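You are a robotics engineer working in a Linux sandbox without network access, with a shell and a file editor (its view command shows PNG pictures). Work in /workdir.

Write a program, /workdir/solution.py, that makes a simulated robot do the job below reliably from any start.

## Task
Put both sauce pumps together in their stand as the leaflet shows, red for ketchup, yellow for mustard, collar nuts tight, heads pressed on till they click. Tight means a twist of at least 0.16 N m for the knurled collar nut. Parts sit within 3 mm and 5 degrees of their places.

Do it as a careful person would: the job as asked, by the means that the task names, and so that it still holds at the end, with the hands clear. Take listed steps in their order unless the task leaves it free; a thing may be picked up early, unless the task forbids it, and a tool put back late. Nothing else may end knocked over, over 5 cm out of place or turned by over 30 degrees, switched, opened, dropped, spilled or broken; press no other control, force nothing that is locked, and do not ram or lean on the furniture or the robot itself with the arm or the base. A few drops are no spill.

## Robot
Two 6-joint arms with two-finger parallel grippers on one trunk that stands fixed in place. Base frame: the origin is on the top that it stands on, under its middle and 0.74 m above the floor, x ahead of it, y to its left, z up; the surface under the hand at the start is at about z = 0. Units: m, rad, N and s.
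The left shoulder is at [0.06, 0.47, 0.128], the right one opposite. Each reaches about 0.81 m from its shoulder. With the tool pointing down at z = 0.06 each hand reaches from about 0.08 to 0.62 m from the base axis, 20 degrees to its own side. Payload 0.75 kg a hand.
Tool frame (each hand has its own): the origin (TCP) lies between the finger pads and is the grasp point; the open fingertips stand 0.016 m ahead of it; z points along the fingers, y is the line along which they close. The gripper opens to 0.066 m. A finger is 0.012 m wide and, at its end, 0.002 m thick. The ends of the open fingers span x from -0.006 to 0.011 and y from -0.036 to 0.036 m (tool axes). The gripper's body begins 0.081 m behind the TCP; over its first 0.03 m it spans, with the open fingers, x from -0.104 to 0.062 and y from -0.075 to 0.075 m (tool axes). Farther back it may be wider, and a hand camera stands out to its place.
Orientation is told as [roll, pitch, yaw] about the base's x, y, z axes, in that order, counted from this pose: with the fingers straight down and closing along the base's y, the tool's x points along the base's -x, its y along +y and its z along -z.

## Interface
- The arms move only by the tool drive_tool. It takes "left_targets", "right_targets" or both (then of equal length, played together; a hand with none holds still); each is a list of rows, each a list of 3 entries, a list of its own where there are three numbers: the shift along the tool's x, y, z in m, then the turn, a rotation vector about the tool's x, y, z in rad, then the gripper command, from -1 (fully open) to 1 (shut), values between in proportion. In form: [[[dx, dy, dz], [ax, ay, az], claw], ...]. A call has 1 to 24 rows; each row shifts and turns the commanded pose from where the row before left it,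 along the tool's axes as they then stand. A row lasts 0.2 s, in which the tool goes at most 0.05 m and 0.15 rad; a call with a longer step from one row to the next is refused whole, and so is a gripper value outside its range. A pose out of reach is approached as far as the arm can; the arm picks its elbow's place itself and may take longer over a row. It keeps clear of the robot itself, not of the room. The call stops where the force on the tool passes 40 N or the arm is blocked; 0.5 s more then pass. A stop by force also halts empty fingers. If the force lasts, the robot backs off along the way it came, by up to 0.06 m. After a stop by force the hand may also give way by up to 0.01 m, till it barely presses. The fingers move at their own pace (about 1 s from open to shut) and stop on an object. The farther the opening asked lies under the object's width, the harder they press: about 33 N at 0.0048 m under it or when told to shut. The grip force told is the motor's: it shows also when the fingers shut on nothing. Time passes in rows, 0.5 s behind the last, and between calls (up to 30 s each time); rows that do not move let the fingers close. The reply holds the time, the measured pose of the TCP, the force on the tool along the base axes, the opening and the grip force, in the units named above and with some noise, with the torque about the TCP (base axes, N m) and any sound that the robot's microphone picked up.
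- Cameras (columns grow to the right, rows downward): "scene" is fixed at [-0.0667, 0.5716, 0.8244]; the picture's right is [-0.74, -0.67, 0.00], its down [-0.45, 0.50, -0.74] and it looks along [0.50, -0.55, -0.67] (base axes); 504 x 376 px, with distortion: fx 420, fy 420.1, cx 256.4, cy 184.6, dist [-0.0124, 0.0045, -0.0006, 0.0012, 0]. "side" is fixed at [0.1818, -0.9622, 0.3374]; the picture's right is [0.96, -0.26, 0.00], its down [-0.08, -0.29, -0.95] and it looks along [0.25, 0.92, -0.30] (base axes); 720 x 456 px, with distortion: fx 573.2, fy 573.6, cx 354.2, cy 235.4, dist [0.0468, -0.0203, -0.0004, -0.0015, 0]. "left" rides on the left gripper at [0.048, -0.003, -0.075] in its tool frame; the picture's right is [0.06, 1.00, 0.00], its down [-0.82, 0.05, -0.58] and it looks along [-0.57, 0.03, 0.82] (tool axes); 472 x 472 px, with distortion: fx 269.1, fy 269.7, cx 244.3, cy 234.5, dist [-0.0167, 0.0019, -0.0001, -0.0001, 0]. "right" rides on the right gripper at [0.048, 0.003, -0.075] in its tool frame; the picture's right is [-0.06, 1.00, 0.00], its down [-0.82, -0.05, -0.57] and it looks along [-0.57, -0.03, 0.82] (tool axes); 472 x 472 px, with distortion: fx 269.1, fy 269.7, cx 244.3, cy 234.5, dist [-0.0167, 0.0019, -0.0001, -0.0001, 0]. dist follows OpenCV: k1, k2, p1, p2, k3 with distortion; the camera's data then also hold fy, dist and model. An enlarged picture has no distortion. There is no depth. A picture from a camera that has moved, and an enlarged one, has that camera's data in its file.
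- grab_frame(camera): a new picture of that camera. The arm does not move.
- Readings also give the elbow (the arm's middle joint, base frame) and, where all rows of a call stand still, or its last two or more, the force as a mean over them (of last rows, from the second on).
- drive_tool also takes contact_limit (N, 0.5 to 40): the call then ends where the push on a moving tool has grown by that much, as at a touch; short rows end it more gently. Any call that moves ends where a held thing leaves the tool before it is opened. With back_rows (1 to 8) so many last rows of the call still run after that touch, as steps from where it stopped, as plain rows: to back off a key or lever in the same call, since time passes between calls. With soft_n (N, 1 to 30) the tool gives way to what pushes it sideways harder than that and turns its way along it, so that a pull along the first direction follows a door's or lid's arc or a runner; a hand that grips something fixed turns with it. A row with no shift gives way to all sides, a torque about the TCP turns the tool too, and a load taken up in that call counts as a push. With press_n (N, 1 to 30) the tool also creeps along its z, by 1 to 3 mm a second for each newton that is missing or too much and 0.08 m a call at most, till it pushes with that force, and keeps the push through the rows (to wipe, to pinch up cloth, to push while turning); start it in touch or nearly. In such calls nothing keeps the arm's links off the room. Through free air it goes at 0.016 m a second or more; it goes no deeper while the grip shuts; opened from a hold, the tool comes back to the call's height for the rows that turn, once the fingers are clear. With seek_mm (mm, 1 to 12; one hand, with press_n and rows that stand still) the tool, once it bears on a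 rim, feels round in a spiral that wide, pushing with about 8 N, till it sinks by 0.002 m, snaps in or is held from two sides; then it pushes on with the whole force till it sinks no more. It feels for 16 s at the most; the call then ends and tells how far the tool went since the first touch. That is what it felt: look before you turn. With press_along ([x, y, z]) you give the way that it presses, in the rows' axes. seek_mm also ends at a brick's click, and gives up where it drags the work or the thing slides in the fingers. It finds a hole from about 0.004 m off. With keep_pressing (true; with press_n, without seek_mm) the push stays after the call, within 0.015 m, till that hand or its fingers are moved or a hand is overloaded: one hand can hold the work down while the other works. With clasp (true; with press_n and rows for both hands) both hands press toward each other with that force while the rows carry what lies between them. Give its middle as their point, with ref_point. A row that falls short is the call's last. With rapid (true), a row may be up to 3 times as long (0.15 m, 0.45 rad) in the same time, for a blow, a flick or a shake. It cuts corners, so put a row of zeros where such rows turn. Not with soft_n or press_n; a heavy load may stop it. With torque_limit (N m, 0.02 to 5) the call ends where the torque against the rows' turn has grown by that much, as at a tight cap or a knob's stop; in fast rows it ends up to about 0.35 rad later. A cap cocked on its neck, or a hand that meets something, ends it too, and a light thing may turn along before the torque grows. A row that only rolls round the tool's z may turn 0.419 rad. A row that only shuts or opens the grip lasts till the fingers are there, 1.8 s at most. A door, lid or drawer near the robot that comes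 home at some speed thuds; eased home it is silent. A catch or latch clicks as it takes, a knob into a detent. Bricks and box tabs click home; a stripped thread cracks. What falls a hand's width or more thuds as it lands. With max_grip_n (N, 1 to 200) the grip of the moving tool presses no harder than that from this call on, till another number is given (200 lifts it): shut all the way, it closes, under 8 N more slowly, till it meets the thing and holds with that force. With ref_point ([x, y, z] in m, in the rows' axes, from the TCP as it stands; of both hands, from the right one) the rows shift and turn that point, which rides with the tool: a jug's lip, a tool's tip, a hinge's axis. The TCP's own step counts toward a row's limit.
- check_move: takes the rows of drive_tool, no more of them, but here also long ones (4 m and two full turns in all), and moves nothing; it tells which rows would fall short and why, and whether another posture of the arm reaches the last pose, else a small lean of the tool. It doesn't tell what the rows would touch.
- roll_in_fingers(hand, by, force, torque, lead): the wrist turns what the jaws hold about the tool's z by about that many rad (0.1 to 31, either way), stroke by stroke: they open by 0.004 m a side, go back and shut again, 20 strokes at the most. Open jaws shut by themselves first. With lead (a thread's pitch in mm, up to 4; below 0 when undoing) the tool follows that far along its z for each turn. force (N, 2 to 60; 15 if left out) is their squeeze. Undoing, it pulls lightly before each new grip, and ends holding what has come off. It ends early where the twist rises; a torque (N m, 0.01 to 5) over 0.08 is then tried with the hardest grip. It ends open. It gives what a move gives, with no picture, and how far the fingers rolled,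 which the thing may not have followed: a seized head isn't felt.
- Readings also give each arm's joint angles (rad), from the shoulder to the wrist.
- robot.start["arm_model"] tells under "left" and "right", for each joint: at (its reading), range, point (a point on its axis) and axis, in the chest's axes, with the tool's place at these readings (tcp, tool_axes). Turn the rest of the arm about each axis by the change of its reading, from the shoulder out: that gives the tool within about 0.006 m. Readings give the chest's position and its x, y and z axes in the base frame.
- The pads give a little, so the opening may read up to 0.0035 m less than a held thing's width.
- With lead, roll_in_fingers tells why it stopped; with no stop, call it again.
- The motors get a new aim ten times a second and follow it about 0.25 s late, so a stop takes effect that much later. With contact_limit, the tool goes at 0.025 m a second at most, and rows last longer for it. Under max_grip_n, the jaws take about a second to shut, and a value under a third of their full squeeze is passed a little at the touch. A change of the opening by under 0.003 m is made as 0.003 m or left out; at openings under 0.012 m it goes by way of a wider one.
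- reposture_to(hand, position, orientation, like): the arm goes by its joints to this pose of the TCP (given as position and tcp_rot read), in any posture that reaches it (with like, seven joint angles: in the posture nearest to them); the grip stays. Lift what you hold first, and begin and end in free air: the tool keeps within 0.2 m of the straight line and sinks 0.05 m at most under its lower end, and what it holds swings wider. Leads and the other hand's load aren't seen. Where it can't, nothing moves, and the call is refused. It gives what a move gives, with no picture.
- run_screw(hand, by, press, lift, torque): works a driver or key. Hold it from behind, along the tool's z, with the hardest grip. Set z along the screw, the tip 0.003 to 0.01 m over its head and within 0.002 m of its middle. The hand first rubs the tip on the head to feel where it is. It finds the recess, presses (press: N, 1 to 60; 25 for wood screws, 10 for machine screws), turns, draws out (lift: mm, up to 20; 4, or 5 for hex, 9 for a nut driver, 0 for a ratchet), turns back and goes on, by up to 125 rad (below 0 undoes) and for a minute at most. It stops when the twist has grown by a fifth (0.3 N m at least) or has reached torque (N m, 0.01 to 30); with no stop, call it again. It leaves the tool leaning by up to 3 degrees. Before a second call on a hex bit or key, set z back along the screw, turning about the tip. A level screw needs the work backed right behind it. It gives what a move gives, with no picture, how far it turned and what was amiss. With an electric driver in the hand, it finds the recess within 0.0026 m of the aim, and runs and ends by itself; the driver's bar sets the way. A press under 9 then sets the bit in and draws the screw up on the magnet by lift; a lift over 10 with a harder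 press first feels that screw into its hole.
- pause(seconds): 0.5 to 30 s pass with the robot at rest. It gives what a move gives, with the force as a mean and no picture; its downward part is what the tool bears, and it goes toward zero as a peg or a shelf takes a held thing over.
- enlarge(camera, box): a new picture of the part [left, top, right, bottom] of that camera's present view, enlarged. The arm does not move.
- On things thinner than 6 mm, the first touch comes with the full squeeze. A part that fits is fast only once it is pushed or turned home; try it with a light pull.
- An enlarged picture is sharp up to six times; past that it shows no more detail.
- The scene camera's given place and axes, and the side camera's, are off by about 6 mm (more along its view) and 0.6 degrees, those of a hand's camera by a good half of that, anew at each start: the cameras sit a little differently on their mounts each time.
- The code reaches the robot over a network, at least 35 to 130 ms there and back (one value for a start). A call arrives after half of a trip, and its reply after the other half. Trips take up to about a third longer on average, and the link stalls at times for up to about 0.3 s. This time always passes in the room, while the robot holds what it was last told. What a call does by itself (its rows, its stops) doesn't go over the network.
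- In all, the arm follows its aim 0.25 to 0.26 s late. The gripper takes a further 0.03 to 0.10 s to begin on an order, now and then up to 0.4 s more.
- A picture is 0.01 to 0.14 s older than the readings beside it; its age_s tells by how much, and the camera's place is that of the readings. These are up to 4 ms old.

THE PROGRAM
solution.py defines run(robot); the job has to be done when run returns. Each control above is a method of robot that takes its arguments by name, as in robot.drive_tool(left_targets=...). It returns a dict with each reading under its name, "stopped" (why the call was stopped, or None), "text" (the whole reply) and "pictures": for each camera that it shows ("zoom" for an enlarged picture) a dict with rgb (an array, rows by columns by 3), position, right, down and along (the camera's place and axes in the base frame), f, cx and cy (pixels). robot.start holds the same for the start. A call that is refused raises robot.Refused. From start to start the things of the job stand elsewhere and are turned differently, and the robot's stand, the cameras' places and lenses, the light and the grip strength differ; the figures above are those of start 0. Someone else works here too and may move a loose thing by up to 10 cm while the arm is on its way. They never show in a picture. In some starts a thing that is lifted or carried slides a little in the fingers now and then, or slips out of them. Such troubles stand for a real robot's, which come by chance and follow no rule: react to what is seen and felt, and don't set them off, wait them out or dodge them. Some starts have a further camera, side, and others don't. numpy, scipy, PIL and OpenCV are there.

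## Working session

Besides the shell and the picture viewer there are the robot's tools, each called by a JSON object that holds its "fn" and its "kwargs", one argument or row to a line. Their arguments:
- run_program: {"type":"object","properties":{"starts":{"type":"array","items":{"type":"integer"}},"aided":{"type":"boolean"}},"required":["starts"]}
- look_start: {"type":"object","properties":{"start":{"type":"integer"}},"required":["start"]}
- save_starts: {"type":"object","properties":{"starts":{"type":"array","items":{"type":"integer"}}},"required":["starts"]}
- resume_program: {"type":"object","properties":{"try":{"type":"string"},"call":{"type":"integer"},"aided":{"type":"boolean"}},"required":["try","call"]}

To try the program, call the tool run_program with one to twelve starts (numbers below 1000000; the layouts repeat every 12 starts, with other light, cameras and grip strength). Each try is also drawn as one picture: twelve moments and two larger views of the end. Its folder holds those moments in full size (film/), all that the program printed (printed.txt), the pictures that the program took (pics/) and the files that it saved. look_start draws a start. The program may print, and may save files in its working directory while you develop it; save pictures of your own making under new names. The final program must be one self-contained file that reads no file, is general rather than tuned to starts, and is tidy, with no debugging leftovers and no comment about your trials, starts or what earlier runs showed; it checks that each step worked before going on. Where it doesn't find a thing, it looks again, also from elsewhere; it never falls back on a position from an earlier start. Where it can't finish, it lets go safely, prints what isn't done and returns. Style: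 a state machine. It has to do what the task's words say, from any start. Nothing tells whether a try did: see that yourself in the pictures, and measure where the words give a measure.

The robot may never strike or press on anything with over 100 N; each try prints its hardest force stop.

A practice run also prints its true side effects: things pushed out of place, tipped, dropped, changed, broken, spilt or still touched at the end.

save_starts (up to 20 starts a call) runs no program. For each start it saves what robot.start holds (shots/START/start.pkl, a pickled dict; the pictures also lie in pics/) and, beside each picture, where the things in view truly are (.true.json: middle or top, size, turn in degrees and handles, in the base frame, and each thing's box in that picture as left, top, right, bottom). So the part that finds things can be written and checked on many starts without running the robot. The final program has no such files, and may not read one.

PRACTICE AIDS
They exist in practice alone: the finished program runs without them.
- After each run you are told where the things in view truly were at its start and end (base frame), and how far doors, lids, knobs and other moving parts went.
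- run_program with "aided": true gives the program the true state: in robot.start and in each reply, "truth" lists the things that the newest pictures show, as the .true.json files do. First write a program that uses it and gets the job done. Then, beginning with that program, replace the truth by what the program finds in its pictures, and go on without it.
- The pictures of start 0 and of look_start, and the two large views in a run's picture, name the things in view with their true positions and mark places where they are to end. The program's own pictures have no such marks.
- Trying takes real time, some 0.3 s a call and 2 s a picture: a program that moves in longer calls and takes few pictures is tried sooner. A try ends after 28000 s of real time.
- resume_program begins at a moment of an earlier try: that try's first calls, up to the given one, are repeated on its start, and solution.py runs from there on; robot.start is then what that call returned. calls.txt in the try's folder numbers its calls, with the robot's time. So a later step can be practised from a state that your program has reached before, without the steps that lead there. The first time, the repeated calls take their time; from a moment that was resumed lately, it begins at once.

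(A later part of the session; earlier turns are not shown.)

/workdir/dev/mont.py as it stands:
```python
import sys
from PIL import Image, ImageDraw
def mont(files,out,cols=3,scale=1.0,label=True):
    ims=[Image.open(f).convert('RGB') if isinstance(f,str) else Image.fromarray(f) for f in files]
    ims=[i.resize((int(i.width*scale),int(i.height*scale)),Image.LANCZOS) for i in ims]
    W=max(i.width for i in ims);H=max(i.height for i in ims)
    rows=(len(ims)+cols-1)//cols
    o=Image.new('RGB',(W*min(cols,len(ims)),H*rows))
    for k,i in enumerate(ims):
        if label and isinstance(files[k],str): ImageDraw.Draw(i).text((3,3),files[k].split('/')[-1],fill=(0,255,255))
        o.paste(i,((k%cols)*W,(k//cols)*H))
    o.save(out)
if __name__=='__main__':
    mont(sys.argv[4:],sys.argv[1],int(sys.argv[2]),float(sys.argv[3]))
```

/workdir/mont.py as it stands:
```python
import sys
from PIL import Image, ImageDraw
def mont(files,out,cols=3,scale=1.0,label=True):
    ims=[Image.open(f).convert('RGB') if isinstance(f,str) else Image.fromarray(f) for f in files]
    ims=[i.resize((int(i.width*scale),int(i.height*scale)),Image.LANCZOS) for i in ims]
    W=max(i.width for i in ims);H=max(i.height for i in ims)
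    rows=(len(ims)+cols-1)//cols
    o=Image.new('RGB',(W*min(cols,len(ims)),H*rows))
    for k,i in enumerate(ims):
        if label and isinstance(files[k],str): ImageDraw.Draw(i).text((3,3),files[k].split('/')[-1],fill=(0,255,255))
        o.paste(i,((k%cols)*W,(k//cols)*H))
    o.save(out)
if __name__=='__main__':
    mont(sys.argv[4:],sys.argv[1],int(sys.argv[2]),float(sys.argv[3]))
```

```bash
cd /workdir && sed -n 1,290p src/90_job.py
```

```text
# ---------------------------------------------------------------- the job

COLOURS = ("red", "yellow")
ORDER = ("jar", "lid", "barrel", "ball", "spring", "piston", "nut", "head")
FASTENING = {"nut": ["tighten"], "head": ["press on"]}
RACKED = {"barrel": (-66, 5), "spring": (-16, 5), "piston": (30, 5), "ball": (74, 22)}
PLUGGED = {"piston": 100, "head": 86.5}
# The lid's way in: how far toward its dipped corner (mm), how high over its seat (mm) and how much dipped (degrees).
TUCK = [(-4, 12.5, 5), (-4, 7.7, 5), (0, 7.7, 5), (3.5, 7.7, 5), (3, 4.5, 4), (1, 2.5, 0)]
TWIST, PITCH, NUT_TIGHT, HEAD_HOME = 0.25, 2.6 * MM, 19 * MM, 76 * MM


class Job:
    """The state machine.  Each state does one thing, checks it and returns the next state.

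    survey -> choose -> reach -> grasp -> carry -> line_up <-> lower -> let_go -> verify | peer -> choose ...
              line_up -> tuck -> lower,  lower -> back_off -> line_up | wring,  lower -> push_on -> let_go
              choose -> tighten | press -> choose,  choose -> finish
    any Trouble -> recover -> (search ->) carry | choose,  or after too many -> give_up -> finish
    """

    TRIES, SNAGS = 12, 4

    def __init__(self, robot):
        self.robot, self.cell = robot, Cell(robot)
        self.parts = {(kind, colour): Thing(self.cell.atlas, kind, colour)
                      for kind in ("rack", *ORDER) for colour in COLOURS}
        for (kind, (x, z)), colour in itertools.product(RACKED.items(), COLOURS):
            self.parts[kind, colour].rest_in(self.parts["rack", colour], flat(x * MM, 0, z * MM), loose(0.5 * MM, 1 * DEG))
        self.steps = [(deed, kind, colour) for kind in ORDER for colour in COLOURS
                      for deed in ["set in"] + FASTENING.get(kind, [])]
        self.arm, self.part, self.grip, self.way, self.lost = self.cell.arms[0], None, None, None, None
        self.troubles = self.halt = self.snags = 0
        self.clicked = set()

    def run(self, state):
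        while state:
            try:
                state = state()
            except (Trouble, self.robot.Refused, np.linalg.LinAlgError) as trouble:
                print("trouble:", trouble)
                self.troubles += 1
                self.lost = trouble.thing if isinstance(trouble, Lost) else self.lost
                state = self.recover if self.troubles <= self.TRIES else self.give_up

    # Finding the things.

    def survey(self):
        """Maps all parts, and then the leaflet, which the arms must keep clear of."""
        cell = self.cell
        wanted = [cell.stand] + [self.parts[kind, colour] for kind in ("rack", "lid", "head", "jar", "nut") for colour in COLOURS]
        shots = cell.look_round()
        missing = cell.find_all(wanted, shots)
        if missing:
            print("not found:", ", ".join(map(str, missing)))
            return self.give_up
        for kind in ("jar", "lid", "nut"):
            twins = sorted((self.parts[kind, colour] for colour in COLOURS), key=lambda part: part.seen_from(cell.stand)[0][0, 3])
            for part, colour in zip(twins, COLOURS):
                self.parts[kind, colour], part.colour = part, colour
        cell.find_all([cell.leaflet], shots + cell.room_shots(), (cell.stand.pose[:3, 3], 0.42))
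        cell.eyes.register(wanted)
        cell.map_table()
        for arm in cell.arms:
            cell.park(arm)
        return self.choose

    def see(self, *things, witnessed=False):
        """Corrects the map from close pictures of the things and what they rest in."""
        eyes = self.cell.eyes
        cameras = [self.arm.camera] + (eyes.witnesses(self.arm, things) if witnessed else [])
        return eyes.look(cameras, dict.fromkeys(member for thing in things for member in thing.lineage()), things)

    def see_part(self, witnessed=False):
        """Makes sure that the part is where the map has it; other cameras help where the hand's own can't."""
        part = self.part
        found = self.see(part, witnessed=witnessed)[part]
        if not found and not witnessed:
            found = self.see(part, witnessed=True)[part]
        if found == 0:
            raise Lost(part)

    def glance(self, point):
        """Makes sure that the loose things near this point have not been moved."""
        cell = self.cell
        near = [thing for thing in cell.things if thing.parent is None and thing is not cell.leaflet and
                np.linalg.norm((apply(thing.pose, thing.shape.cloud) - point)[:, :2], axis=1).min() < 0.15]
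        for thing, quality in cell.eyes.look([self.arm.camera], near).items():
            if quality == 0 and self.troubles < 3 and self.see(thing, witnessed=True)[thing] == 0:
                raise Lost(thing)

    def search(self):
        """Looks for what is lost from several sides, first where it was, then farther off; for a part, also from close by."""
        cell, finder, lost, shots, examined = self.cell, self.cell.finder, self.lost, [], []
        centre, loose_part = lost.pose[:3, 3] * (1, 1, 0), lost.kind in ORDER and not lost.firm
        doubtful = loose_part and lost.parent is None and (lost.fallen or self.troubles > 1)

        def shows(thing, near):
            return not (doubtful and thing is lost) and (finder.recheck(thing, shots) or thing.firm or finder.find(thing, shots, near))

        def unexamined(guesses):
            for guess in guesses:
                place = apply(guess, lost.shape.middle())[:2]
                if all(norm(place - other) > 0.045 for other in examined):
                    examined.append(place)
                    yield guess

        for radius, count in ((0, 1), (0.12, 4), (0.28, 6)):
            latest, near = cell.look_over(centre + circle(count) * radius, 0.33), (centre, 0.16 + radius)
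            shots += latest
            if all(shows(thing, near) for thing in dict.fromkeys([lost.lineage()[0], lost])):
                break
            guesses = [pose(centre)] * (count == 4) + finder.sightings(lost, latest, near) if loose_part else []
            if any(cell.examine(lost, guess) for guess in itertools.islice(unexamined(guesses), min(count, 3))):
                break
        else:
            self.troubles += 3
            if lost is self.part:
                raise Lost(lost)
        self.lost = None
        return self.carry if self.arm.held else self.choose

    # Taking a part.

    def choose(self):
        """Takes up the leaflet's next step."""
        if not self.cell.table:
            return self.survey
        if not self.steps:
            return self.finish
        deed, kind, colour = self.steps[0]
        self.part = self.parts[kind, colour]
        if deed != "set in":
            return self.tighten if deed == "tighten" else self.press
        way = [Halt(self.mate(guide), self.bay() @ flat(z=mouth * MM), height * MM)
               for guide, mouth, heights in SEATS[kind].gates for height in heights]
        self.arm, self.grip, self.way = self.planner().plan(way, relay=kind != "ball" and not self.plugged())
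        return self.reach

    def mate(self, kind):
        return self.parts.get((kind, self.part.colour), self.cell.stand)

    def bay(self):
        return flat(BAY_X[self.part.colour] * MM, BAY_Y * MM) if self.part.kind == "jar" else np.eye(4)

    def planner(self):
        return Planner(self.cell, self.part, self.troubles // 2)

    def done(self):
        deed, kind, _ = self.steps.pop(0)
        if deed == FASTENING.get(kind, ["set in"])[-1]:
            self.part.firm, self.troubles = True, 0
        return self.choose

    def over_part(self, height=0.0):
        return shifted(self.part.pose @ self.grip, access(self.part.kind, self.part.pose) * height)

    def come_over(self, opening, height):
        """Brings the open hand to this height over its grip; it looks first from above all loose things."""
        arm, part, goal = self.arm, self.part, self.over_part(height)
        arm.open_to(opening)
        arm.heard = ""
        lookout = self.cell.first_free(arm, (shifted(goal, Z * z) for z in steps(0, max(CRUISE + FINGER_TIP - goal[2, 3], 0), 0.03)[::-1]))
        self.cell.travel(arm, goal if lookout is None else lookout)
        self.glance(part.pose[:3, 3])
        self.see_part()
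        space = Space(self.cell.cloud(part), opening)
        if space.cost(arm, self.over_part(), height, access(part.kind, part.pose), part.fallen) == math.inf:
            raise Trouble(f"no room to take {part} this way")
        if norm(between(arm.pose, self.over_part(height))[:3]) > 0.015:
            self.cell.travel(arm, self.over_part(height))
            self.see_part()

    def reach(self):
        """Brings the open fingers round the part."""
        arm, kind = self.arm, self.part.kind
        self.come_over(wide(self.part), hover(kind))
        arm.move(self.over_part((HANDLING[kind].top - HANDLING[kind].tips + 3) * MM), 1.5 * MM, 2, PAD)
        self.see_part()
        within = (0.7 if kind == "ball" else 1.2) * MM
        for _ in range(4):
            arm.move(self.over_part(), within, 4, PAD)
            self.see_part()
            miss = norm(apply(arm.pose, PAD) - apply(self.over_part(), PAD))
            if miss < 2.5 * within:
                return self.grasp
            if miss > 10 * MM:
                break
        raise Trouble(f"the fingers don't get round {self.part}")

    def grasp(self):
        arm, part, base, handling = self.arm, self.part, self.part.parent, HANDLING[self.part.kind]
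        width = handling.top if abs(self.grip[2, 1]) > 0.9 else handling.width
        arm.shut(handling.squeeze)
        low, local = arm.joints, inv(arm.pose) @ part.pose
        self.shake(part)
        if arm.empty():
            raise Lost(part)
        if not -4.5 * MM < arm.opening - width * MM < 3 * MM:
            raise Trouble(f"the fingers have not got {part} right")
        centred = nudge(local, between(local, inv(self.grip)) * (0, 1, 0, 1, 0, 1))
        part.settle(arm, centred, spread(1 * MM, 0.5 * MM, 1 * MM, 2 * DEG, 2 * DEG, 2 * DEG))
        arm.held, self.snags = part, 0
        if self.plugged():
            return self.unstick()
        self.cell.rise(arm, 35 * MM)
        if part.kind == "ball" and base and not self.stays(base):
            arm.move(arm.tool_at(low), 1 * MM)
            arm.held = None
            part.rest_in(base, shifted(part.home, Z * 1.5 * MM), part.play)
            raise Trouble(f"the fingers have pinched the post under {part}")
        self.watch()
        return self.carry

    def stays(self, rack):
        """Whether the rack has stayed on the table; if not, the map keeps it where it was."""
        before, saved = rack.pose, self.cell.atlas.save()
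        for witnessed, quality in ((False, Eyes.GOOD), (True, 0)):
            found = self.see(rack, witnessed=witnessed)[rack]
            if witnessed and found is None or (found or 0) > quality and norm(between(before, rack.pose)[:3]) < 8 * MM:
                return True
            self.cell.atlas.restore(saved)
        rack.loosen(rack.slack())
        return False

    def feel(self):
        if self.arm.empty():
            raise Trouble(f"{self.part} has left the fingers")

    def watch(self, guide=None, give=0.5 * MM):
        """Sees how the part lies in the fingers, where it may have slid by about give, and where its guide is."""
        part, things = self.part, [guide, self.part] if guide else [self.part]
        self.feel()
        part.loosen(pinched(give, 1 * DEG + give / 0.03) + loose(0.1 * MM, 0.3 * DEG))
        found = self.see(*things, witnessed=guide is not None)
        if not all(found[thing] for thing in things):
            part.loosen(pinched(6 * MM, 15 * DEG))
            found = self.see(*things, witnessed=True)
        if guide and found[guide] == 0:
            raise Lost(guide)
        if found[part] == 0:
            raise Trouble(f"{part} doesn't show in the fingers")

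    # Setting it in.

    def over(self, halt, higher=0.0):
        return halt.at(higher) @ inv(self.part.local)

    def miss(self, halt):
        return between(halt.at(), self.part.pose)

    def carry(self):
        """Takes the part to its first halt; it looks from a little higher first."""
        arm, part, planner = self.arm, self.part, self.planner()
        if planner.bring(arm, part.local, self.way)[0] == math.inf:
            self.way = planner.put_down(arm)
        part.local = planner.bring(arm, part.local, self.way)[1]
        top, self.halt, self.snags = self.way[0], 0, 0
        aloft = self.cell.first_free(arm, (self.over(top, higher) for higher in (0.025, 0.015)))
        self.cell.travel(arm, self.over(top, 0.008) if aloft is None else aloft)
        self.feel()
        self.glance(top.at()[:3, 3])
        self.watch(top.guide)
        arm.move(self.over(top), 1.5 * MM, 2, part.local[:3, 3])
        self.watch(top.guide)
        return self.line_up

    def line_up(self):
        """Holds the part upright at its halt, the most finely right over a mouth; after many misses a little beside."""
        arm, part, halt = self.arm, self.part, self.way[self.halt]
        fine, misses = 0 < halt.height < 5 * MM, self.snags + self.SNAGS * self.troubles
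        beside = rot(Z * 2.4 * misses) @ X * min(0.7 + 0.1 * misses, 2.2) * MM * (fine and misses > 1 and misses % 4 > 0)
        for turn in range(7):
            miss = self.miss(halt) - np.r_[beside, 0, 0, 0]
            near = ((0.6 if fine else 1.4) + 0.15 * turn) * MM
            upright = part.kind == "ball" or norm(miss[3:5]) < (1 + 0.25 * turn) * DEG
            square = part.shape.turns > 4 or abs(miss[5]) < (0.7 + 0.15 * turn) * DEG
            if norm(miss[:2]) < near and abs(miss[2]) < 2 * near + 1 * MM and upright and square or halt.height < 0 and turn == 2:
                return self.let_go if halt is self.way[-1] else self.tuck if fine and part.kind == "lid" else self.lower
            arm.move(shifted(self.over(halt), beside), (0.5 if fine else 1) * MM, 4, part.local[:3, 3])
            self.watch(halt.guide)
        raise Trouble(f"{part} doesn't come over its place")

    def tuck(self):
        """Dips one corner of the lid into the jar and slides it into the jar's corner, which squares the two up."""
        arm, lid, halt, planner = self.arm, self.part, self.way[-1], self.planner()

        def tool(corner, slide, height, dip):
            return halt.at(height * MM) @ pose(corner * slide * MM, rot(unit(np.cross(Z, corner)) * dip * DEG)) @ inv(lid.local)
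```

```bash
cd /workdir && sed -n 290,560p src/90_job.py
```

```text
        corners = sorted(grid((-1, 1), (-1, 1), [0]), key=lambda corner: planner.cost(arm, tool(corner, *TUCK[0]), 0.01))
        for slide, height, dip in TUCK:
            goal = tool(corners[(self.snags + self.troubles) % 3], slide, height, dip)
            if slide < 0:
                arm.move(goal, 0.7 * MM, 2, lid.local[:3, 3])
            else:
                arm.drive(arm.line_to(goal), pace=0.008, learn=0.0)
        return self.lower

    def lower(self):
        """Takes the part down to its next halt, by short strides where it may catch, and at last till it bears."""
        arm, part, halt = self.arm, self.part, self.way[self.halt + 1]
        final, touches = halt is self.way[-1], halt.height <= 0
        drop = max(self.miss(halt)[2], 0)
        count = 1 + int(drop / (0.0035 if touches and drop < 0.025 else 0.01))
        bears = final and not (halt.guide and part.kind in ("ball", "spring"))
        arm.lower(self.over(halt), [drop / count] * count + [2 * MM] * 4 * bears, part.local[:3, 3])
        self.shake(halt.guide if touches else None)
        self.watch(halt.guide, (1.5 if touches else 0.5) * MM)
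        if not touches or self.miss(halt)[2] < (SEATS[part.kind].short if final else 3.2) * MM:
            self.halt, self.snags = self.halt + 1, self.snags * (not touches)
            if final and touches:
                return self.push_on if part.kind == "head" and halt.guide else self.let_go
            return self.line_up
        return self.back_off

    def back_off(self):
        """Lifts the part off what it has caught on.  One that is well in and still sticks is left to sink by itself."""
        arm, last = self.arm, self.way[self.halt]
        self.snags += 1
        if (last.height < 0 or self.plugged()) and self.snags % 3 == 0:
            return self.let_go
        if self.plugged():
            return self.unstick()
        if self.snags > self.SNAGS and last.height > 0:
            raise Trouble(f"{self.part} catches on its way in")
        if last.height < 0:
            arm.move(self.over(last, self.miss(last)[2] + 3 * MM), 0.6 * MM, 3, self.part.local[:3, 3])
            return self.lower
        arm.move(shifted(arm.pose, Z * max(2 * MM - self.miss(last)[2], 3 * MM)), 2 * MM, 1)
        self.shake(last.guide)
        self.watch(last.guide, 1 * MM)
        return self.line_up

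    def plugged(self):
        """Whether the part is a piston in its bore or a head on its rod; lifting it could pull out what it sits in."""
        kind = self.part.kind
        off = between(self.mate(SEATS[kind].base).pose, self.part.pose)
        return kind in PLUGGED and norm(off[:2]) < 4 * MM and 0 < off[2] < PLUGGED[kind] * MM

    def unstick(self):
        self.halt = len(self.way) - 2
        return self.wring if self.part.kind == "piston" else self.push_on

    def wring(self):
        """Turns a piston that sticks, by small steps and under a growing push, till it slides down."""
        arm, part, halt, planner = self.arm, self.part, self.way[-1], self.planner()
        turn = min((-4 * DEG, 4 * DEG), key=lambda turn: planner.cost(arm, halt.at() @ inv(part.local @ flat(yaw=6 * turn)), 0.03))
        trim, height, lead = np.zeros(3), self.miss(halt)[2], 4 * MM
        arm.shut(Arm.HARDEST)
        for _ in range(20):
            miss = self.miss(halt)
            if miss[2] < 6 * MM:
                break
            if height - miss[2] < 2.5 * MM:
                part.local, lead = part.local @ flat(yaw=turn), min(lead + 1.2 * MM, 14 * MM, miss[2])
            else:
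                lead = 5 * MM
            trim, height = np.clip(trim - miss[:3] * (0.6, 0.6, 0), -4 * MM, 4 * MM), miss[2]
            arm.drive(arm.line_to(shifted(self.over(halt, height - lead), trim)), pace=0.008, learn=0.0)
        arm.relax()
        self.shake(halt.guide)
        self.watch(halt.guide, 2 * MM)
        return self.lower

    def push_on(self):
        """Pushes the head on its rod as hard as the fingers bear.  It has some play there, so it is held straight before and after."""
        arm, head, halt = self.arm, self.part, self.way[-1]

        def straighten():
            arm.move(self.over(halt, self.miss(halt)[2]), 0.8 * MM, 3, head.local[:3, 3])

        arm.shut(Arm.HARDEST)
        if head not in self.clicked:
            straighten()
            self.bear_down(22)
        self.shake(halt.guide)
        self.watch(halt.guide, 3 * MM)
        if norm(self.miss(halt)[3:]) > 1.5 * DEG:
            straighten()
        self.halt = len(self.way) - 2
        return self.let_go if head in self.clicked or self.miss(halt)[2] < 1 * MM else self.back_off

    def bear_down(self, limit):
        """Pushes down harder and harder till the head clicks, the force is reached or the hand slides off."""
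        arm, floor = self.arm, self.arm.pose[2, 3] - 13 * MM
        for _ in range(30):
            if arm.clicked() or arm.pose[2, 3] < floor or arm.push(3) > limit:
                break
        arm.relax()
        if arm.clicked():
            self.clicked.add(self.part)

    @staticmethod
    def shake(thing):
        for member in thing.lineage() if thing else []:
            member.shake()

    def seat(self, height, doubt):
        """Notes that the part now sits so high in its base."""
        part, seat = self.part, SEATS[self.part.kind]
        base = self.mate(seat.base)
        home = self.bay() @ flat(z=height)
        if part.kind == "head":
            home = inv(base.pose) @ Halt(base, home, 0.0).at()
        turn = 5 * DEG if part.kind == "head" else 1.2 * DEG
        part.rest_in(base, home, spread(seat.play * MM, seat.play * MM, doubt, seat.sway * DEG, seat.sway * DEG, turn))

    def let_go(self):
        arm, part, halt = self.arm, self.part, self.way[-1]
        doubt = SEATS[part.kind].give * MM + np.clip(self.miss(halt)[2] / 2, 0, 4 * MM)
        arm.open_to((HANDLING[part.kind].width + 11) * MM)
        arm.held, part.fallen = None, toppled(part.kind, halt.at())
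        self.shake(halt.guide)
        if halt.guide:
            self.seat(HEAD_HOME if part in self.clicked else SEATS[part.kind].height * MM, doubt)
        else:
            part.settle(None, halt.at(), loose(3 * MM, 2 * DEG))
            if not part.fallen:
                part.stand_below(3 * MM, 2 * DEG)
        self.cell.rise(arm, hover(part.kind))
        return self.peer if halt.guide and part.kind in ("ball", "spring") else self.verify

    def verify(self):
        """Sees whether the part sits as it should."""
        part, seat = self.part, SEATS[self.part.kind]
        if not (part.fallen and self.cell.examine(part, part.pose)):
            self.see_part(witnessed=True)
        if self.way[-1].guide is None:
            self.troubles += 1
            return self.choose if self.troubles <= self.TRIES else self.give_up
        off = between(part.home, part.local)
        if abs(off[2]) > (seat.short + 1) * MM or norm(off[:2]) > 4 * MM or norm(off[3:5]) > (3 + seat.sway) * DEG:
            raise Trouble(f"{part} doesn't sit right")
        return self.done()

    def peer(self):
        """Looks into the barrel for the ball or the spring, if need be from higher up too."""
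        barrel = self.mate("barrel")
        for self.arm in itertools.chain([self.arm], self.cell.tour([apply(barrel.pose, Z * 0.1)], 0.18)):
            self.see(barrel)
            if self.cell.eyes.bare_ball(self.arm.camera, barrel) == (self.part.kind == "ball"):
                return self.done()
        raise Lost(self.part)

    # Fastening.

    def tighten(self):
        """Screws the nut down turn by turn till it takes the twist, and sees that it has sunk."""
        nut, pad = self.part, PAD * (0.25, 0, 1)
        self.arm, self.grip = self.planner().from_above(Z * 13 * MM, pad, [0])
        arm, tight = self.arm, False
        self.come_over(Arm.OPEN, 0.03)
        for _ in range(8):
            for within in (2 * MM, 0.8 * MM):
                arm.move(Halt(nut, np.eye(4), 0.0).at() @ self.grip, within, 4, pad)
                self.see_part()
            rolled, tight = arm.roll(2 * math.pi, TWIST)
            self.shake(nut.parent)
            self.seat(max(nut.local[2, 3] - rolled * PITCH / (2 * math.pi), NUT_TIGHT), 2.5 * MM)
            self.see_part(witnessed=True)
            if tight:
                break
        sunk = nut.local[2, 3] < NUT_TIGHT + 4 * MM
        if tight and not sunk:
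            arm.roll(-2 * math.pi, 2 * TWIST)
        if not (tight and sunk):
            raise Trouble(f"{nut} is not tight on its neck")
        self.seat(NUT_TIGHT, 0.5 * MM)
        self.cell.rise(arm, 0.08)
        return self.done()

    def press(self):
        """Unless the head has clicked, presses on it with the shut fingertips; then sees that it is home and straight."""
        head = self.part
        if head not in self.clicked or head.local[2, 3] > HEAD_HOME + 2.5 * MM:
            self.arm, self.grip = self.planner().from_above(Z * 24 * MM, POINT, np.array([0, 10, 20]) * DEG)
            arm = self.arm
            self.come_over(0.04, 0.02)
            arm.shut(20)
            top = Halt(head, np.eye(4), 0.0).at() @ self.grip
            arm.move(shifted(top, Z * 4 * MM), 0.7 * MM, 4, POINT)
            arm.lower(top, [3 * MM] * 5, POINT, 2.5 * MM)
            self.bear_down(33)
            self.cell.rise(arm, 0.03)
            arm.open_to(Arm.OPEN)
            self.shake(head.parent)
            self.seat(HEAD_HOME if head in self.clicked else head.local[2, 3], 2.5 * MM)
            self.see_part(witnessed=True)
        home = head.local[2, 3] < HEAD_HOME + (3 if head in self.clicked else 1.2) * MM
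        if home and norm(rotvec(head.seen_from(self.cell.stand)[0])) < (3 + 0.25 * self.troubles) * DEG:
            return self.done()
        if not home:
            self.clicked.discard(head)
        self.steps.insert(0, ("set in", head.kind, head.colour))
        raise Trouble(f"{head} sits askew" if home else f"{head} has not gone home")

    # Troubles, and the end.

    def recover(self):
        """Lifts the hand clear, with the part if it still has it, and starts the step again."""
        arm, part = self.arm, self.part
        arm.call(arm.still(4))
        if arm.held:
            halt = self.way[-1]
            if self.plugged() or arm.empty() and halt.guide and norm(self.miss(halt)[:2]) < 6 * MM:
                return self.let_go
            if arm.empty():
                arm.held, self.lost, part.fallen = None, part, True
                part.stand_below(5 * MM, 10 * DEG)
                self.cell.finder.forget(part)
        if part and not arm.held:
            arm.open_to(max(arm.opening, wide(part)))
            self.lost = self.lost or (part if part.fallen else None)
        self.cell.rise(arm, 0.03)
        if self.lost and not arm.held:
            arm.open_to(Arm.OPEN)
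        return self.search if self.lost else self.carry if arm.held else self.choose

    def give_up(self):
        """Sets down what the hand holds."""
        arm = self.arm
        if arm.held:
            with contextlib.suppress(Trouble, self.robot.Refused):
                self.cell.rise(arm, 0.01)
                planner = self.planner()
                way = planner.put_down(arm)
                arm.held.local = planner.bring(arm, arm.held.local, way)[1]
                self.cell.travel(arm, self.over(way[0], 0.02))
            with contextlib.suppress(Trouble, self.robot.Refused):
                arm.lower(arm.pose, [5 * MM] * 50)
        with contextlib.suppress(Trouble, self.robot.Refused):
            arm.open_to(min(arm.opening + 15 * MM, Arm.OPEN))
            arm.held = None
            self.cell.rise(arm, 0.06)
        return self.finish

    def finish(self):
        if self.cell.out:
            with contextlib.suppress(Trouble, self.robot.Refused):
                self.cell.park(self.cell.out)
        left = [f"{deed} {colour} {kind}" for deed, kind, colour in self.steps]
        print("not done: " + ", ".join(left) if left else "both pumps are put together")


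def run(robot):
    job = Job(robot)
    job.run(job.survey)
```

```bash
cd /workdir && cat src/85_cell.py && cat dev/ed.py && cat dev/ck.py && cat dev/m7.py && cat dev/x5.py
```

```text
# ---------------------------------------------------------------- both arms among the things

class Cell:
    """Moves the arms clear of the things and of each other, and shows them the table from many sides."""

    # Bearing from the shoulder toward the middle (degrees), distance, and the fingers' lean (degrees).
    OUTLOOKS = [(45, 0.30, 10), (78, 0.30, 10), (115, 0.22, 0), (70, 0.17, 0), (20, 0.17, 0), (10, 0.32, 10)]
    PARKED = (-15, 0.25, 0)
    ALOFT = 0.32

    def __init__(self, robot):
        self.atlas, self.things, self.table, self.out = Atlas(), [], [], None
        self.arms = [Arm(robot, self.atlas, side) for side in ("right", "left")]
        self.eyes = Eyes(robot, self.atlas, self.arms, self.things)
        self.finder = Finder(self.eyes)
        self.stand, self.leaflet = Thing(self.atlas, "stand"), Thing(self.atlas, "leaflet")
        bases = [post(arm.chain.shoulder, (0.1, 0.02), (0.07, 0.17)) for arm in self.arms]
        self.robot_cloud = np.concatenate(bases + [post(0 * Z, (0.055, 0.09), (0.03, 0.6))])

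    def cloud(self, but=None):
        return np.concatenate([apply(thing.pose, thing.shape.cloud) for thing in self.things if thing is not but] + [self.robot_cloud])

    def space(self, arm):
        """What this arm must keep clear of, the other hand included."""
        other = next(other for other in self.arms if other is not arm)
        hand = [apply(other.pose, grid(*np.linspace(*box, 4).T)) for box in hand_boxes(other.opening)[-len(HAND_BOXES) - 2:]]
        return Space(np.concatenate([self.cloud(arm.held), *hand]), arm.opening, arm.held, arm.held and arm.held.local)

    def travel(self, arm, goal):
        """Takes the tool to goal; the other arm is parked first."""
        if self.out not in (None, arm):
            self.park(self.out)
        self.out = arm
        arm.drive(self.space(arm).route(arm, goal), pace=0.04)

    def park(self, arm):
        """Takes the hand out of the way, to where its camera watches the stand."""
        goal = self.outlook(arm, *self.PARKED)
        to_stand = self.stand.pose[:3, 3] - goal[:3, 3]
        watching = (pose(goal[:3, 3], tool_axes(heading(to_stand), tilt * DEG)) for tilt in (25, 15))
        self.travel(arm, next((at for at in watching if self.stand in self.things and arm.joints_for(at) is not None), goal))
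        self.out = None

    def rise(self, arm, least):
        """Lifts the tool straight up, so far at least and on till it is clear, as far as the arm reaches."""
        space, goal = self.space(arm), arm.pose
        for height in np.arange(0.01, least + 0.11, 0.005):
            higher = shifted(arm.pose, Z * height)
            if arm.joints_for(higher) is None:
                break
            goal = higher
            if height >= least and space.gap(goal) > 5 * MM:
                break
        arm.move(goal, 5 * MM, 1)

    def first_free(self, arm, goals):
        """The first of these tool poses that the arm reaches with room to spare."""
        space = self.space(arm)
        return next((goal for goal in goals if arm.joints_for(goal) is not None and space.gap(goal) > 8 * MM), None)

    def outlook(self, arm, bearing, distance, tilt):
        azimuth = -math.copysign(DEG, arm.chain.shoulder[1]) * bearing
        point = arm.chain.shoulder * (1, 1, 0) + rot(Z * azimuth) @ X * distance + Z * self.ALOFT
        return pose(point, tool_axes(azimuth, tilt * DEG))

    def shoot(self, arm, things=()):
        view = arm.camera.view(self.eyes.frame_box(arm.camera, things))
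        return Shot(arm, arm.joints, view)

    def room_shots(self, things=()):
        arm = self.out or self.arms[0]
        return [Shot(arm, arm.joints, camera.view(self.eyes.frame_box(camera, things))) for camera in self.eyes.fixed]

    def look_round(self):
        """Shots from above all things; they also show each camera's place on its hand."""
        shots = []
        for arm in self.arms:
            if arm.chain.stretch(arm.joints) > 0.97:
                arm.unbend(arm.joints_for(self.outlook(arm, *self.OUTLOOKS[0])))
            self.rise(arm, self.ALOFT - arm.pose[2, 3])
            for outlook in self.OUTLOOKS + [self.PARKED]:
                self.travel(arm, self.outlook(arm, *outlook))
                shots.append(self.shoot(arm))
            self.out = None
            self.eyes.calibrate(arm, [shot.view for shot in shots if shot.arm is arm])
        return shots

    def tour(self, centres, height, slant=0):
        """Takes a camera this high over each centre, from two sides, and yields its arm: the nearer one, or the laden one.

        On the second side the fingers lean by slant (degrees), if they can."""
        def lookout(arm, centre, swing, tilt):
            axes = tool_axes(heading(centre - arm.chain.shoulder) + swing, tilt)
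            camera = pose(axes=axes) @ arm.camera.mount
            ray = camera[:3, :3] @ arm.camera.lens.rays(arm.camera.lens.size * Camera.CLEAR_SPOT)
            return pose(centre + ray * height / ray[2] - camera[:3, 3], axes)

        arms = [arm for arm in self.arms if arm.held] or self.arms
        for arm in sorted(arms, key=lambda arm: arm is not self.out):
            for centre, (swing, best) in itertools.product(centres, ((-20, 0), (20, slant))):
                if arm is min(arms, key=lambda arm: norm(centre - arm.chain.shoulder)):
                    tilts = sorted(range(0, 50, 10), key=lambda tilt: abs(tilt - best))
                    goal = self.first_free(arm, (lookout(arm, centre, swing * DEG, tilt * DEG) for tilt in tilts))
                    if goal is not None:
                        with contextlib.suppress(NoWay):
                            self.travel(arm, goal)
                            yield arm

    def look_over(self, centres, height):
        return [self.shoot(arm) for arm in self.tour(centres, height)]

    def find_all(self, things, shots, near=None):
        """Looks for the things in these shots, then from more and more places; gives those that it doesn't find."""
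        for radius, count in ((0, 0), (0.19, 6), (0.36, 9), (0.1, 3), (0.28, 7)):
            middle = self.stand.pose[:3, 3] if self.stand in self.things else X * 0.3
            shots[:] = shots[-30:] + self.look_over(middle + circle(count) * radius, 0.41)
            things = [thing for thing in things if thing not in self.things and not self.finder.find(thing, shots, near)]
            if not things:
                break
        return things

    def examine(self, part, guess):
        """Whether close pictures bear out that the part has fallen about there; they also show how it lies."""
        parent, local, fallen = part.parent, part.local, part.fallen
        part.settle(None, guess, loose(20 * MM, 4 * DEG))
        part.fallen = True
        shots = [self.shoot(arm, [part]) for arm in self.tour([apply(guess, part.shape.middle())], 0.23, slant=30)]
        if shots and self.finder.pin_down(part, shots + self.room_shots([part])):
            return True
        part.settle(parent, local, loose(2 * MM, 2 * DEG))
        part.fallen = fallen
        return False

    def map_table(self):
        """Notes the points between the things as places that are surely on the table."""
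        outline = cv2.convexHull(np.float32([thing.pose[:2, 3] for thing in self.things if thing is not self.leaflet]))
        points = grid(np.arange(-0.3, 0.7, 0.025), np.arange(-0.7, 0.7, 0.025), [0])
        self.table = [point for point in points if cv2.pointPolygonTest(outline, tuple(point[:2]), False) >= 0]
def sub(f, a, b, n=1):
    f = '/workdir/' + f; s = open(f).read(); assert s.count(a) >= 1, (f, a); open(f, 'w').write(s.replace(a, b) if n == 0 else s.replace(a, b, n))
def cut(f, a, b, new):
    f = '/workdir/' + f; s = open(f).read(); i = s.index(a); j = s.index(b, i); open(f, 'w').write(s[:i] + new + s[j:])
G, K, S, A, V, R, E, F, P, C, J, Dg = ['src/%s.py' % n for n in '10_geometry 20_kinematics 30_shapes 40_atlas 50_vision 60_arm 70_eyes 75_finder 80_planner 85_cell 90_job'.split()] + ['dev/dbg.py']
# offline access to a checkpoint:  exec, then job = ck(run, call)
exec(open('/workdir/dev/off.py').read())
Thing.fallen = False
class _U(pickle.Unpickler):
    def persistent_load(s, p): return None if p == 'robot' else SHAPES[p[6:]] if p.startswith('shape:') else globals()[p[6:]]
def ck(run, call): return _U(open('/workdir/runs/%s/ck/%04d.pkl' % (run, call), 'rb')).load()
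exec(open('/workdir/dev/ck.py').read())
def tl(t): return math.copysign(math.acos(np.clip(-t[2,2],-1,1))/DEG,-t[2,0])
for spec in sys.argv[1:]:
    run,c=spec.split(':'); job=ck(run,int(c)); cell=job.cell; part=job.part; part.fallen=True; job.steps=[('set in',part.kind,part.colour)]; out=[]; t0=time.process_time()
    try:
        for _ in range(4):
            job.choose(); w=job.way; held=job.planner().bring(job.arm,inv(job.grip),w)[1]; tool=part.pose@job.grip; arm=job.arm
            out.append('%s%.0f>%.0f lat %.0f gap %.1f pad %.0f %s'%(arm.side[0],tl(tool),tl(w[-1].at()@inv(held)),math.asin(tool[2,1])/DEG,job.planner().space.gap(tool)*1e3,apply(job.grip,PAD)[2]*1e3,'lie' if lean(w[0].mouth)>1 else 'up'))
            arm.opening=wide(part); cell.space(arm).route(arm,job.over_part(hover(part.kind)))
            if lean(w[0].mouth)<1: break
            part.settle(None,w[-1].at(),loose(.001,.01))
    except Trouble as e: out.append('FAIL '+str(e))
    print(spec,part.kind,out,'cpu %.0f'%(time.process_time()-t0),flush=True)
D.blind = START in (66,)
```

```bash
cd /workdir && ls runs/046_start65 && ls runs/046_start65/ck | tr '\n' ' ' && awk '/^ *44[0-9] /{f=1} f{print}' runs/046_start65/log.txt | head -70 | cut -c1-220
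```

```text
calls.txt
ck
film.png
fits.pkl
log.txt
moves.pkl
ov
printed.txt
solution.py
0038.pkl 0123.pkl 0183.pkl 0241.pkl 0295.pkl 0326.pkl 0395.pkl 0447.pkl 0458.pkl 0462.pkl 0493.pkl 0504.pkl 0508.pkl 0539.pkl 0550.pkl 0554.pkl 0586.pkl 0600.pkl 0604.pkl 0636.pkl 0650.pkl 0654.pkl 0685.pkl 0696.pkl 0700.pkl 0732.pkl 0746.pkl 0750.pkl 0782.pkl 0796.pkl 0800.pkl 0832.pkl 0846.pkl 0850.pkl 0881.pkl 0892.pkl 0896.pkl 0928.pkl 0942.pkl 0946.pkl 0978.pkl 0992.pkl 0996.pkl 1028.pkl 1084.pkl 1131.pkl 1167.pkl 1220.pkl 1276.pkl 1337.pkl 1395.pkl 1458.pkl 1508.pkl 1588.pkl 1638.pkl 1647.pkl 1651.pkl 1657.pkl 1716.pkl 1719.pkl 1740.pkl 1807.pkl 
```

```bash
cd /workdir && cat dev/dbg.py | cut -c1-240 && cat dev/off.py | cut -c1-200
```

```text
# ---- development hooks
import pickle, time, os, sys, traceback, builtins
np.set_printoptions(precision=1, suppress=True, linewidth=200)
U6 = np.r_[[1000] * 3, [1 / DEG] * 3]
LOG = open('log.txt', 'w', buffering=1)
def say(*a): builtins.print(*a, file=LOG)
def print(*a):
    say('PRINT', *a); builtins.print(str(' '.join(map(str, a)))[:110]) if D.prints < 7 or not str(a[0]).startswith('trouble') else 0; D.prints += 1
class D: n = 0; ov = None; view = None; moves = []; calls = 0; robot = None; truth = []; known = {}; save = True; t = 0; prints = 0; quiet = False; stop = None; blind = False
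def flush(keep=0):
    while len(D.ovs) > keep:
        view = next(iter(D.ovs)); ov = D.ovs.pop(view)
        if D.save: os.makedirs('ov', exist_ok=True); cv2.imwrite('ov/%04d.jpg' % view.n, ov[..., ::-1], [1, 80])
D.ovs = {}; D.fits = []
_vinit = View.__init__
def _vinit2(self, *a): _vinit(self, *a); self.n = D.calls
View.__init__ = _vinit2
_init = Fit.__init__
def _fit(self, view, frame, cov, points, tangents):
    _init(self, view, frame, cov, points, tangents)
    D.last = 'n%d q%.2f b%.0f s%.1f %s' % (len(points), self.quality, self.blur, self.surprise, self.step * U6)
    if D.quiet: return
    if view not in D.ovs:
        flush(3); D.ovs[view] = cv2.resize(view.rgb, None, fx=1.3, fy=1.3, interpolation=cv2.INTER_CUBIC)
    for f, c, r in ((frame, (255, 0, 255), 4), (nudge(frame, self.step), (0, 255, 255) if self.quality > Eyes.SURE else (0, 0, 255), 7)):
        for u in view.project(apply(f, points)): cv2.circle(D.ovs[view], tuple(int(v) for v in np.round(np.clip(((u + .5) * 1.3 - .5) * 8, -1e5, 1e5))), r, c, -1, cv2.LINE_AA, 3)
Fit.__init__ = _fit
_efit = Eyes.fit
def _efit2(self, view, thing):
    r = _efit(self, view, thing)
    if not D.quiet and r[0]: D.fits.append((view.n, thing.kind, nudge(r[0].frame, r[0].step), r[0].quality, r[0].points, view.camera.name, thing.parent is not None and not isinstance(thing.parent, Thing)))
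    if not D.quiet and r[0]: say('   fit c%d %s x%.1f %-9s' % (view.n, view.camera.name[:2], view.focal / view.camera.lens.focal, (thing.colour or '-')[0] + thing.kind), D.last)
    return r
Eyes.fit = _efit2
_look = Eyes.look
def _look2(self, cameras, things, frame=()):
    r = _look(self, cameras, things, frame)
    if not D.quiet: say('   LOOK c%d' % D.calls, '+'.join(c.name[:2] for c in cameras), ' '.join('%s:%s' % (t.kind, '-' if q is None else '%.2f' % q) for t, q in r.items()))
    return r
Eyes.look = _look2
def _quiet(name):
    f = getattr(Finder, name)
    def g(self, thing, shots, *a, **k):
        D.quiet = True; t = time.process_time()
        try: r = f(self, thing, shots, *a, **k)
        finally: D.quiet = False
        say('  ', name, thing, len(shots), r, thing.pose[:3, 3] * 1e3, 'yaw %.0f lean %.0f cpu %.1f' % (heading(thing.pose[:3, 0]) / DEG, lean(thing.pose) / DEG, time.process_time() - t)); return r
    setattr(Finder, name, g)
_quiet('find'); _quiet('recheck'); _quiet('pin_down')
def extra(r): return [l for l in r['text'].split('\n') if not l.startswith(('left', 'right', 'chest', 't:', 'stops so far'))]
import re
START = int((re.findall(r'start(\d+)', os.getcwd()) or [-1])[-1]); say('cwd', os.getcwd(), START)
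class Spy:
    def __init__(s, r): D.robot = s; s.r = r; s.start = dict(r.start, pictures={k: v for k, v in r.start['pictures'].items() if k != 'side' or not D.blind}); s.Refused = r.Refused; s.note(r.start)
    def note(s, r):
        D.t = r.get('t', D.t)
        if r.get('truth'):
            t = r['truth']; D.truth = t['things'] if isinstance(t, dict) and 'things' in t else t
    def __getattr__(s, k):
        f = getattr(s.r, k)
        def g(**a):
            D.calls += 1; r = f(**a); s.note(r)
            if k not in ('enlarge', 'grab_frame'):
                D.moves.append((D.calls, k, {x: y for x, y in a.items() if 'targets' not in x}, {x: y for x, y in r.items() if x not in ('pictures', 'truth', 'text')}))
                if extra(r): say('  NOTE c%d' % D.calls, extra(r))
            return r
        return g
_drive = Arm.drive
def _drive2(self, path, *a, **k):
    b = self.pose; _drive(self, path, *a, **k)
    say('    c%d %s drive%d %s miss %s F %s w %.1f' % (D.calls, self.side[0], len(path), between(b, self.tool_at(path[-1]))[:3] * 1e3, between(self.tool_at(path[-1]), self.pose)[:3] * 1e3, np.array(self.reply[self.side + '_force']), self.op
Arm.drive = _drive2
_push = Arm.push
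def _push2(self, f):
    r = _push(self, f); say('    c%d push F %.1f at %s' % (D.calls, r, self.pose[:3, 3] * 1e3)); return r
Arm.push = _push2
_gb = Eyes.bare_ball
def _gb2(self, camera, barrel):
    pc = np.percentile; got = []
    def spy(a, q):
        r = pc(a, q)
        if q > 80: got.append('%.3f' % r)
        return r
    np.percentile = spy
    try: r = _gb(self, camera, barrel)
    finally: np.percentile = pc
    say('   BORE c%d' % D.calls, r, *got, 'off-axis %.0f' % (math.acos(unit(camera.pose[:3, 3] - apply(barrel.pose, Z * .1))[2]) / DEG), 'balls', [np.array(t['centre']) * 1e3 for t in D.truth if 'ball' in t['name']]); return r
Eyes.bare_ball = _gb2
def tell(part):
    for t in D.truth:
        if t['name'].split()[-1] == part.kind and norm(np.array(t['centre'][:2]) - part.pose[:2, 3]) < .045: say('  TRUTH', t['name'], np.array(t['centre']) * 1e3, 'yaw', t.get('yaw'), 'tilt', t.get('tilt'), '| mine', part.pose[:3, 3] * 1e3
def _state(name):
    f = getattr(Job, name)
    def g(self):
        p = self.part; a = self.arm; info = ''
        if name == 'choose':
            checkpoint(self)
            if D.stop and self.steps and self.steps[0][1] == D.stop: return self.finish
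        if name in ('recover', 'search'): checkpoint(self)
        if name == 'reach': info = '%s tilt %.0f az %.0f -> %s' % (a.side, math.acos(np.clip(-self.over_part()[2, 2], -1, 1)) / DEG, heading(-self.over_part()[:3, 0]) / DEG, self.way[0].guide or (self.way[0].mouth[:2, 3] * 1e3, round(lean(s
        if name in ('carry', 'line_up', 'back_off', 'let_go'): info = 'h%.0f inhand %s lean %.1f miss %s tilt %.0f' % (self.way[min(self.halt, len(self.way) - 1)].height * 1e3, (part_shift(self)) * U6, lean(p.pose) / DEG, self.miss(self.way
        say('STATE %s c%d t%.0f real%.0f cpu%.0f' % (name, D.calls, D.t, time.time() - T0, time.process_time()), '' if name == 'choose' else p, info)
        try: return f(self)
        finally:
            if name in ('verify', 'tighten', 'press'): say('  RESULT', p, p.local[:3, 3] * 1e3, 'lean %.1f' % (lean(p.local) / DEG)); tell(p)
    g.__name__ = name; setattr(Job, name, g)
def part_shift(job):
    return min((between(h, job.part.local) for h in alike(job.part.kind, inv(job.grip))), key=lambda s: norm(s[3:]) + 20 * norm(s[:3]))
for _n in 'survey search choose reach grasp carry line_up tuck lower back_off wring push_on let_go verify peer tighten press recover give_up finish'.split(): _state(_n)
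class _P(pickle.Pickler):
    def persistent_id(s, o):
        if o is D.robot: return 'robot'
        if isinstance(o, type) and globals().get(o.__name__) is o: return 'class:' + o.__name__
        for k, v in SHAPES.items():
            if o is v: return 'shape:' + k
Thing.fallen = False
class _U(pickle.Unpickler):
    def persistent_load(s, p): return D.robot if p == 'robot' else SHAPES[p[6:]] if p.startswith('shape:') else globals()[p[6:]]
def checkpoint(job):
    for a in job.cell.arms: a.reply = {k: v for k, v in a.reply.items() if k not in ('pictures', 'truth')}
    os.makedirs('ck', exist_ok=True)
    with open('ck/%04d.pkl' % D.calls, 'wb') as f: _P(f).dump(job)
def restore(run, call):
    D.calls = call
    return _U(open('/workdir/runs/%s/ck/%04d.pkl' % (run, call), 'rb')).load()
T0 = time.time()
RESUME = None
def run(robot):
    robot = Spy(robot)
    try:
        if RESUME: job = restore(*RESUME[:2]); job.run(getattr(job, RESUME[2]))
        else: job = Job(robot); job.run(job.survey)
    except Exception: say(traceback.format_exc()); builtins.print(traceback.format_exc()[-400:])
    finally: flush(); pickle.dump(D.moves, open('moves.pkl', 'wb')); pickle.dump(D.fits, open('fits.pkl', 'wb')); say('END c%d t%.0f real%.0f' % (D.calls, D.t, time.time() - T0))
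import glob,json,pickle,sys,os,time
sys.path.insert(0,'/workdir')
exec('\n\n'.join(open(f).read() for f in sorted(glob.glob('/workdir/src/*.py'))))
from PIL import Image
from mont import mont
np.set_printoptions(precision=1,suppress=True,linewidth=200)
U6 = np.r_[[1000] * 3, [1 / DEG] * 3]
def load(f):
    d=json.load(open(f[:-4]+'.json')); d['rgb']=np.array(Image.open(f).convert('RGB')); return d
class Fake:
    def __init__(s,n): s.start=pickle.load(open(f'/workdir/shots/{n}/start.pkl','rb'))
def show(arm,pic):
    reading=picture_pose(pic)@inv(arm.mount); arm.place(arm.chain.inverse(reading),reading); return View(pic)
def scene0(atlas):
    things=[]
    def add(kind, name, parent, local, cov): things.append(Thing(atlas, kind, name, parent, local, cov)); return things[-1]
    r = math.radians; c = on_table(1 * MM, 1 * DEG)
    add('stand', 'stand', None, flat(.375, -.144, 0, r(-85)), c)
    add('jar', 'jar L', None, flat(.378, .032, 0, r(-84)), c); add('jar', 'jar R', None, flat(.391, -.323, 0, r(-77)), c)
    add('lid', 'lid L', None, flat(.213, .03, 0, r(-100)), c); add('lid', 'lid R', None, flat(.191, -.341, 0, r(-76)), c)
    add('nut', 'nut L', None, flat(.366, .139), c); add('nut', 'nut R', None, flat(.365, -.489), c)
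    add('head', 'head L', None, flat(.2, .165, 0, r(-80)) @ flat(0, .0215), c)
    for n, f in (('L', flat(.508, .196, 0, r(-85))), ('R', flat(.502, -.486, 0, r(91)))):
        rack = add('rack', 'rack ' + n, None, f @ flat(.066), c)
        for k, x, z in (('barrel', -66, 5), ('spring', -16, 5), ('piston', 30, 5), ('ball', 74, 15)): add(k, k + ' ' + n, rack, flat(x * MM, 0, z * MM), loose(.5 * MM, 1 * DEG))
    return things
```

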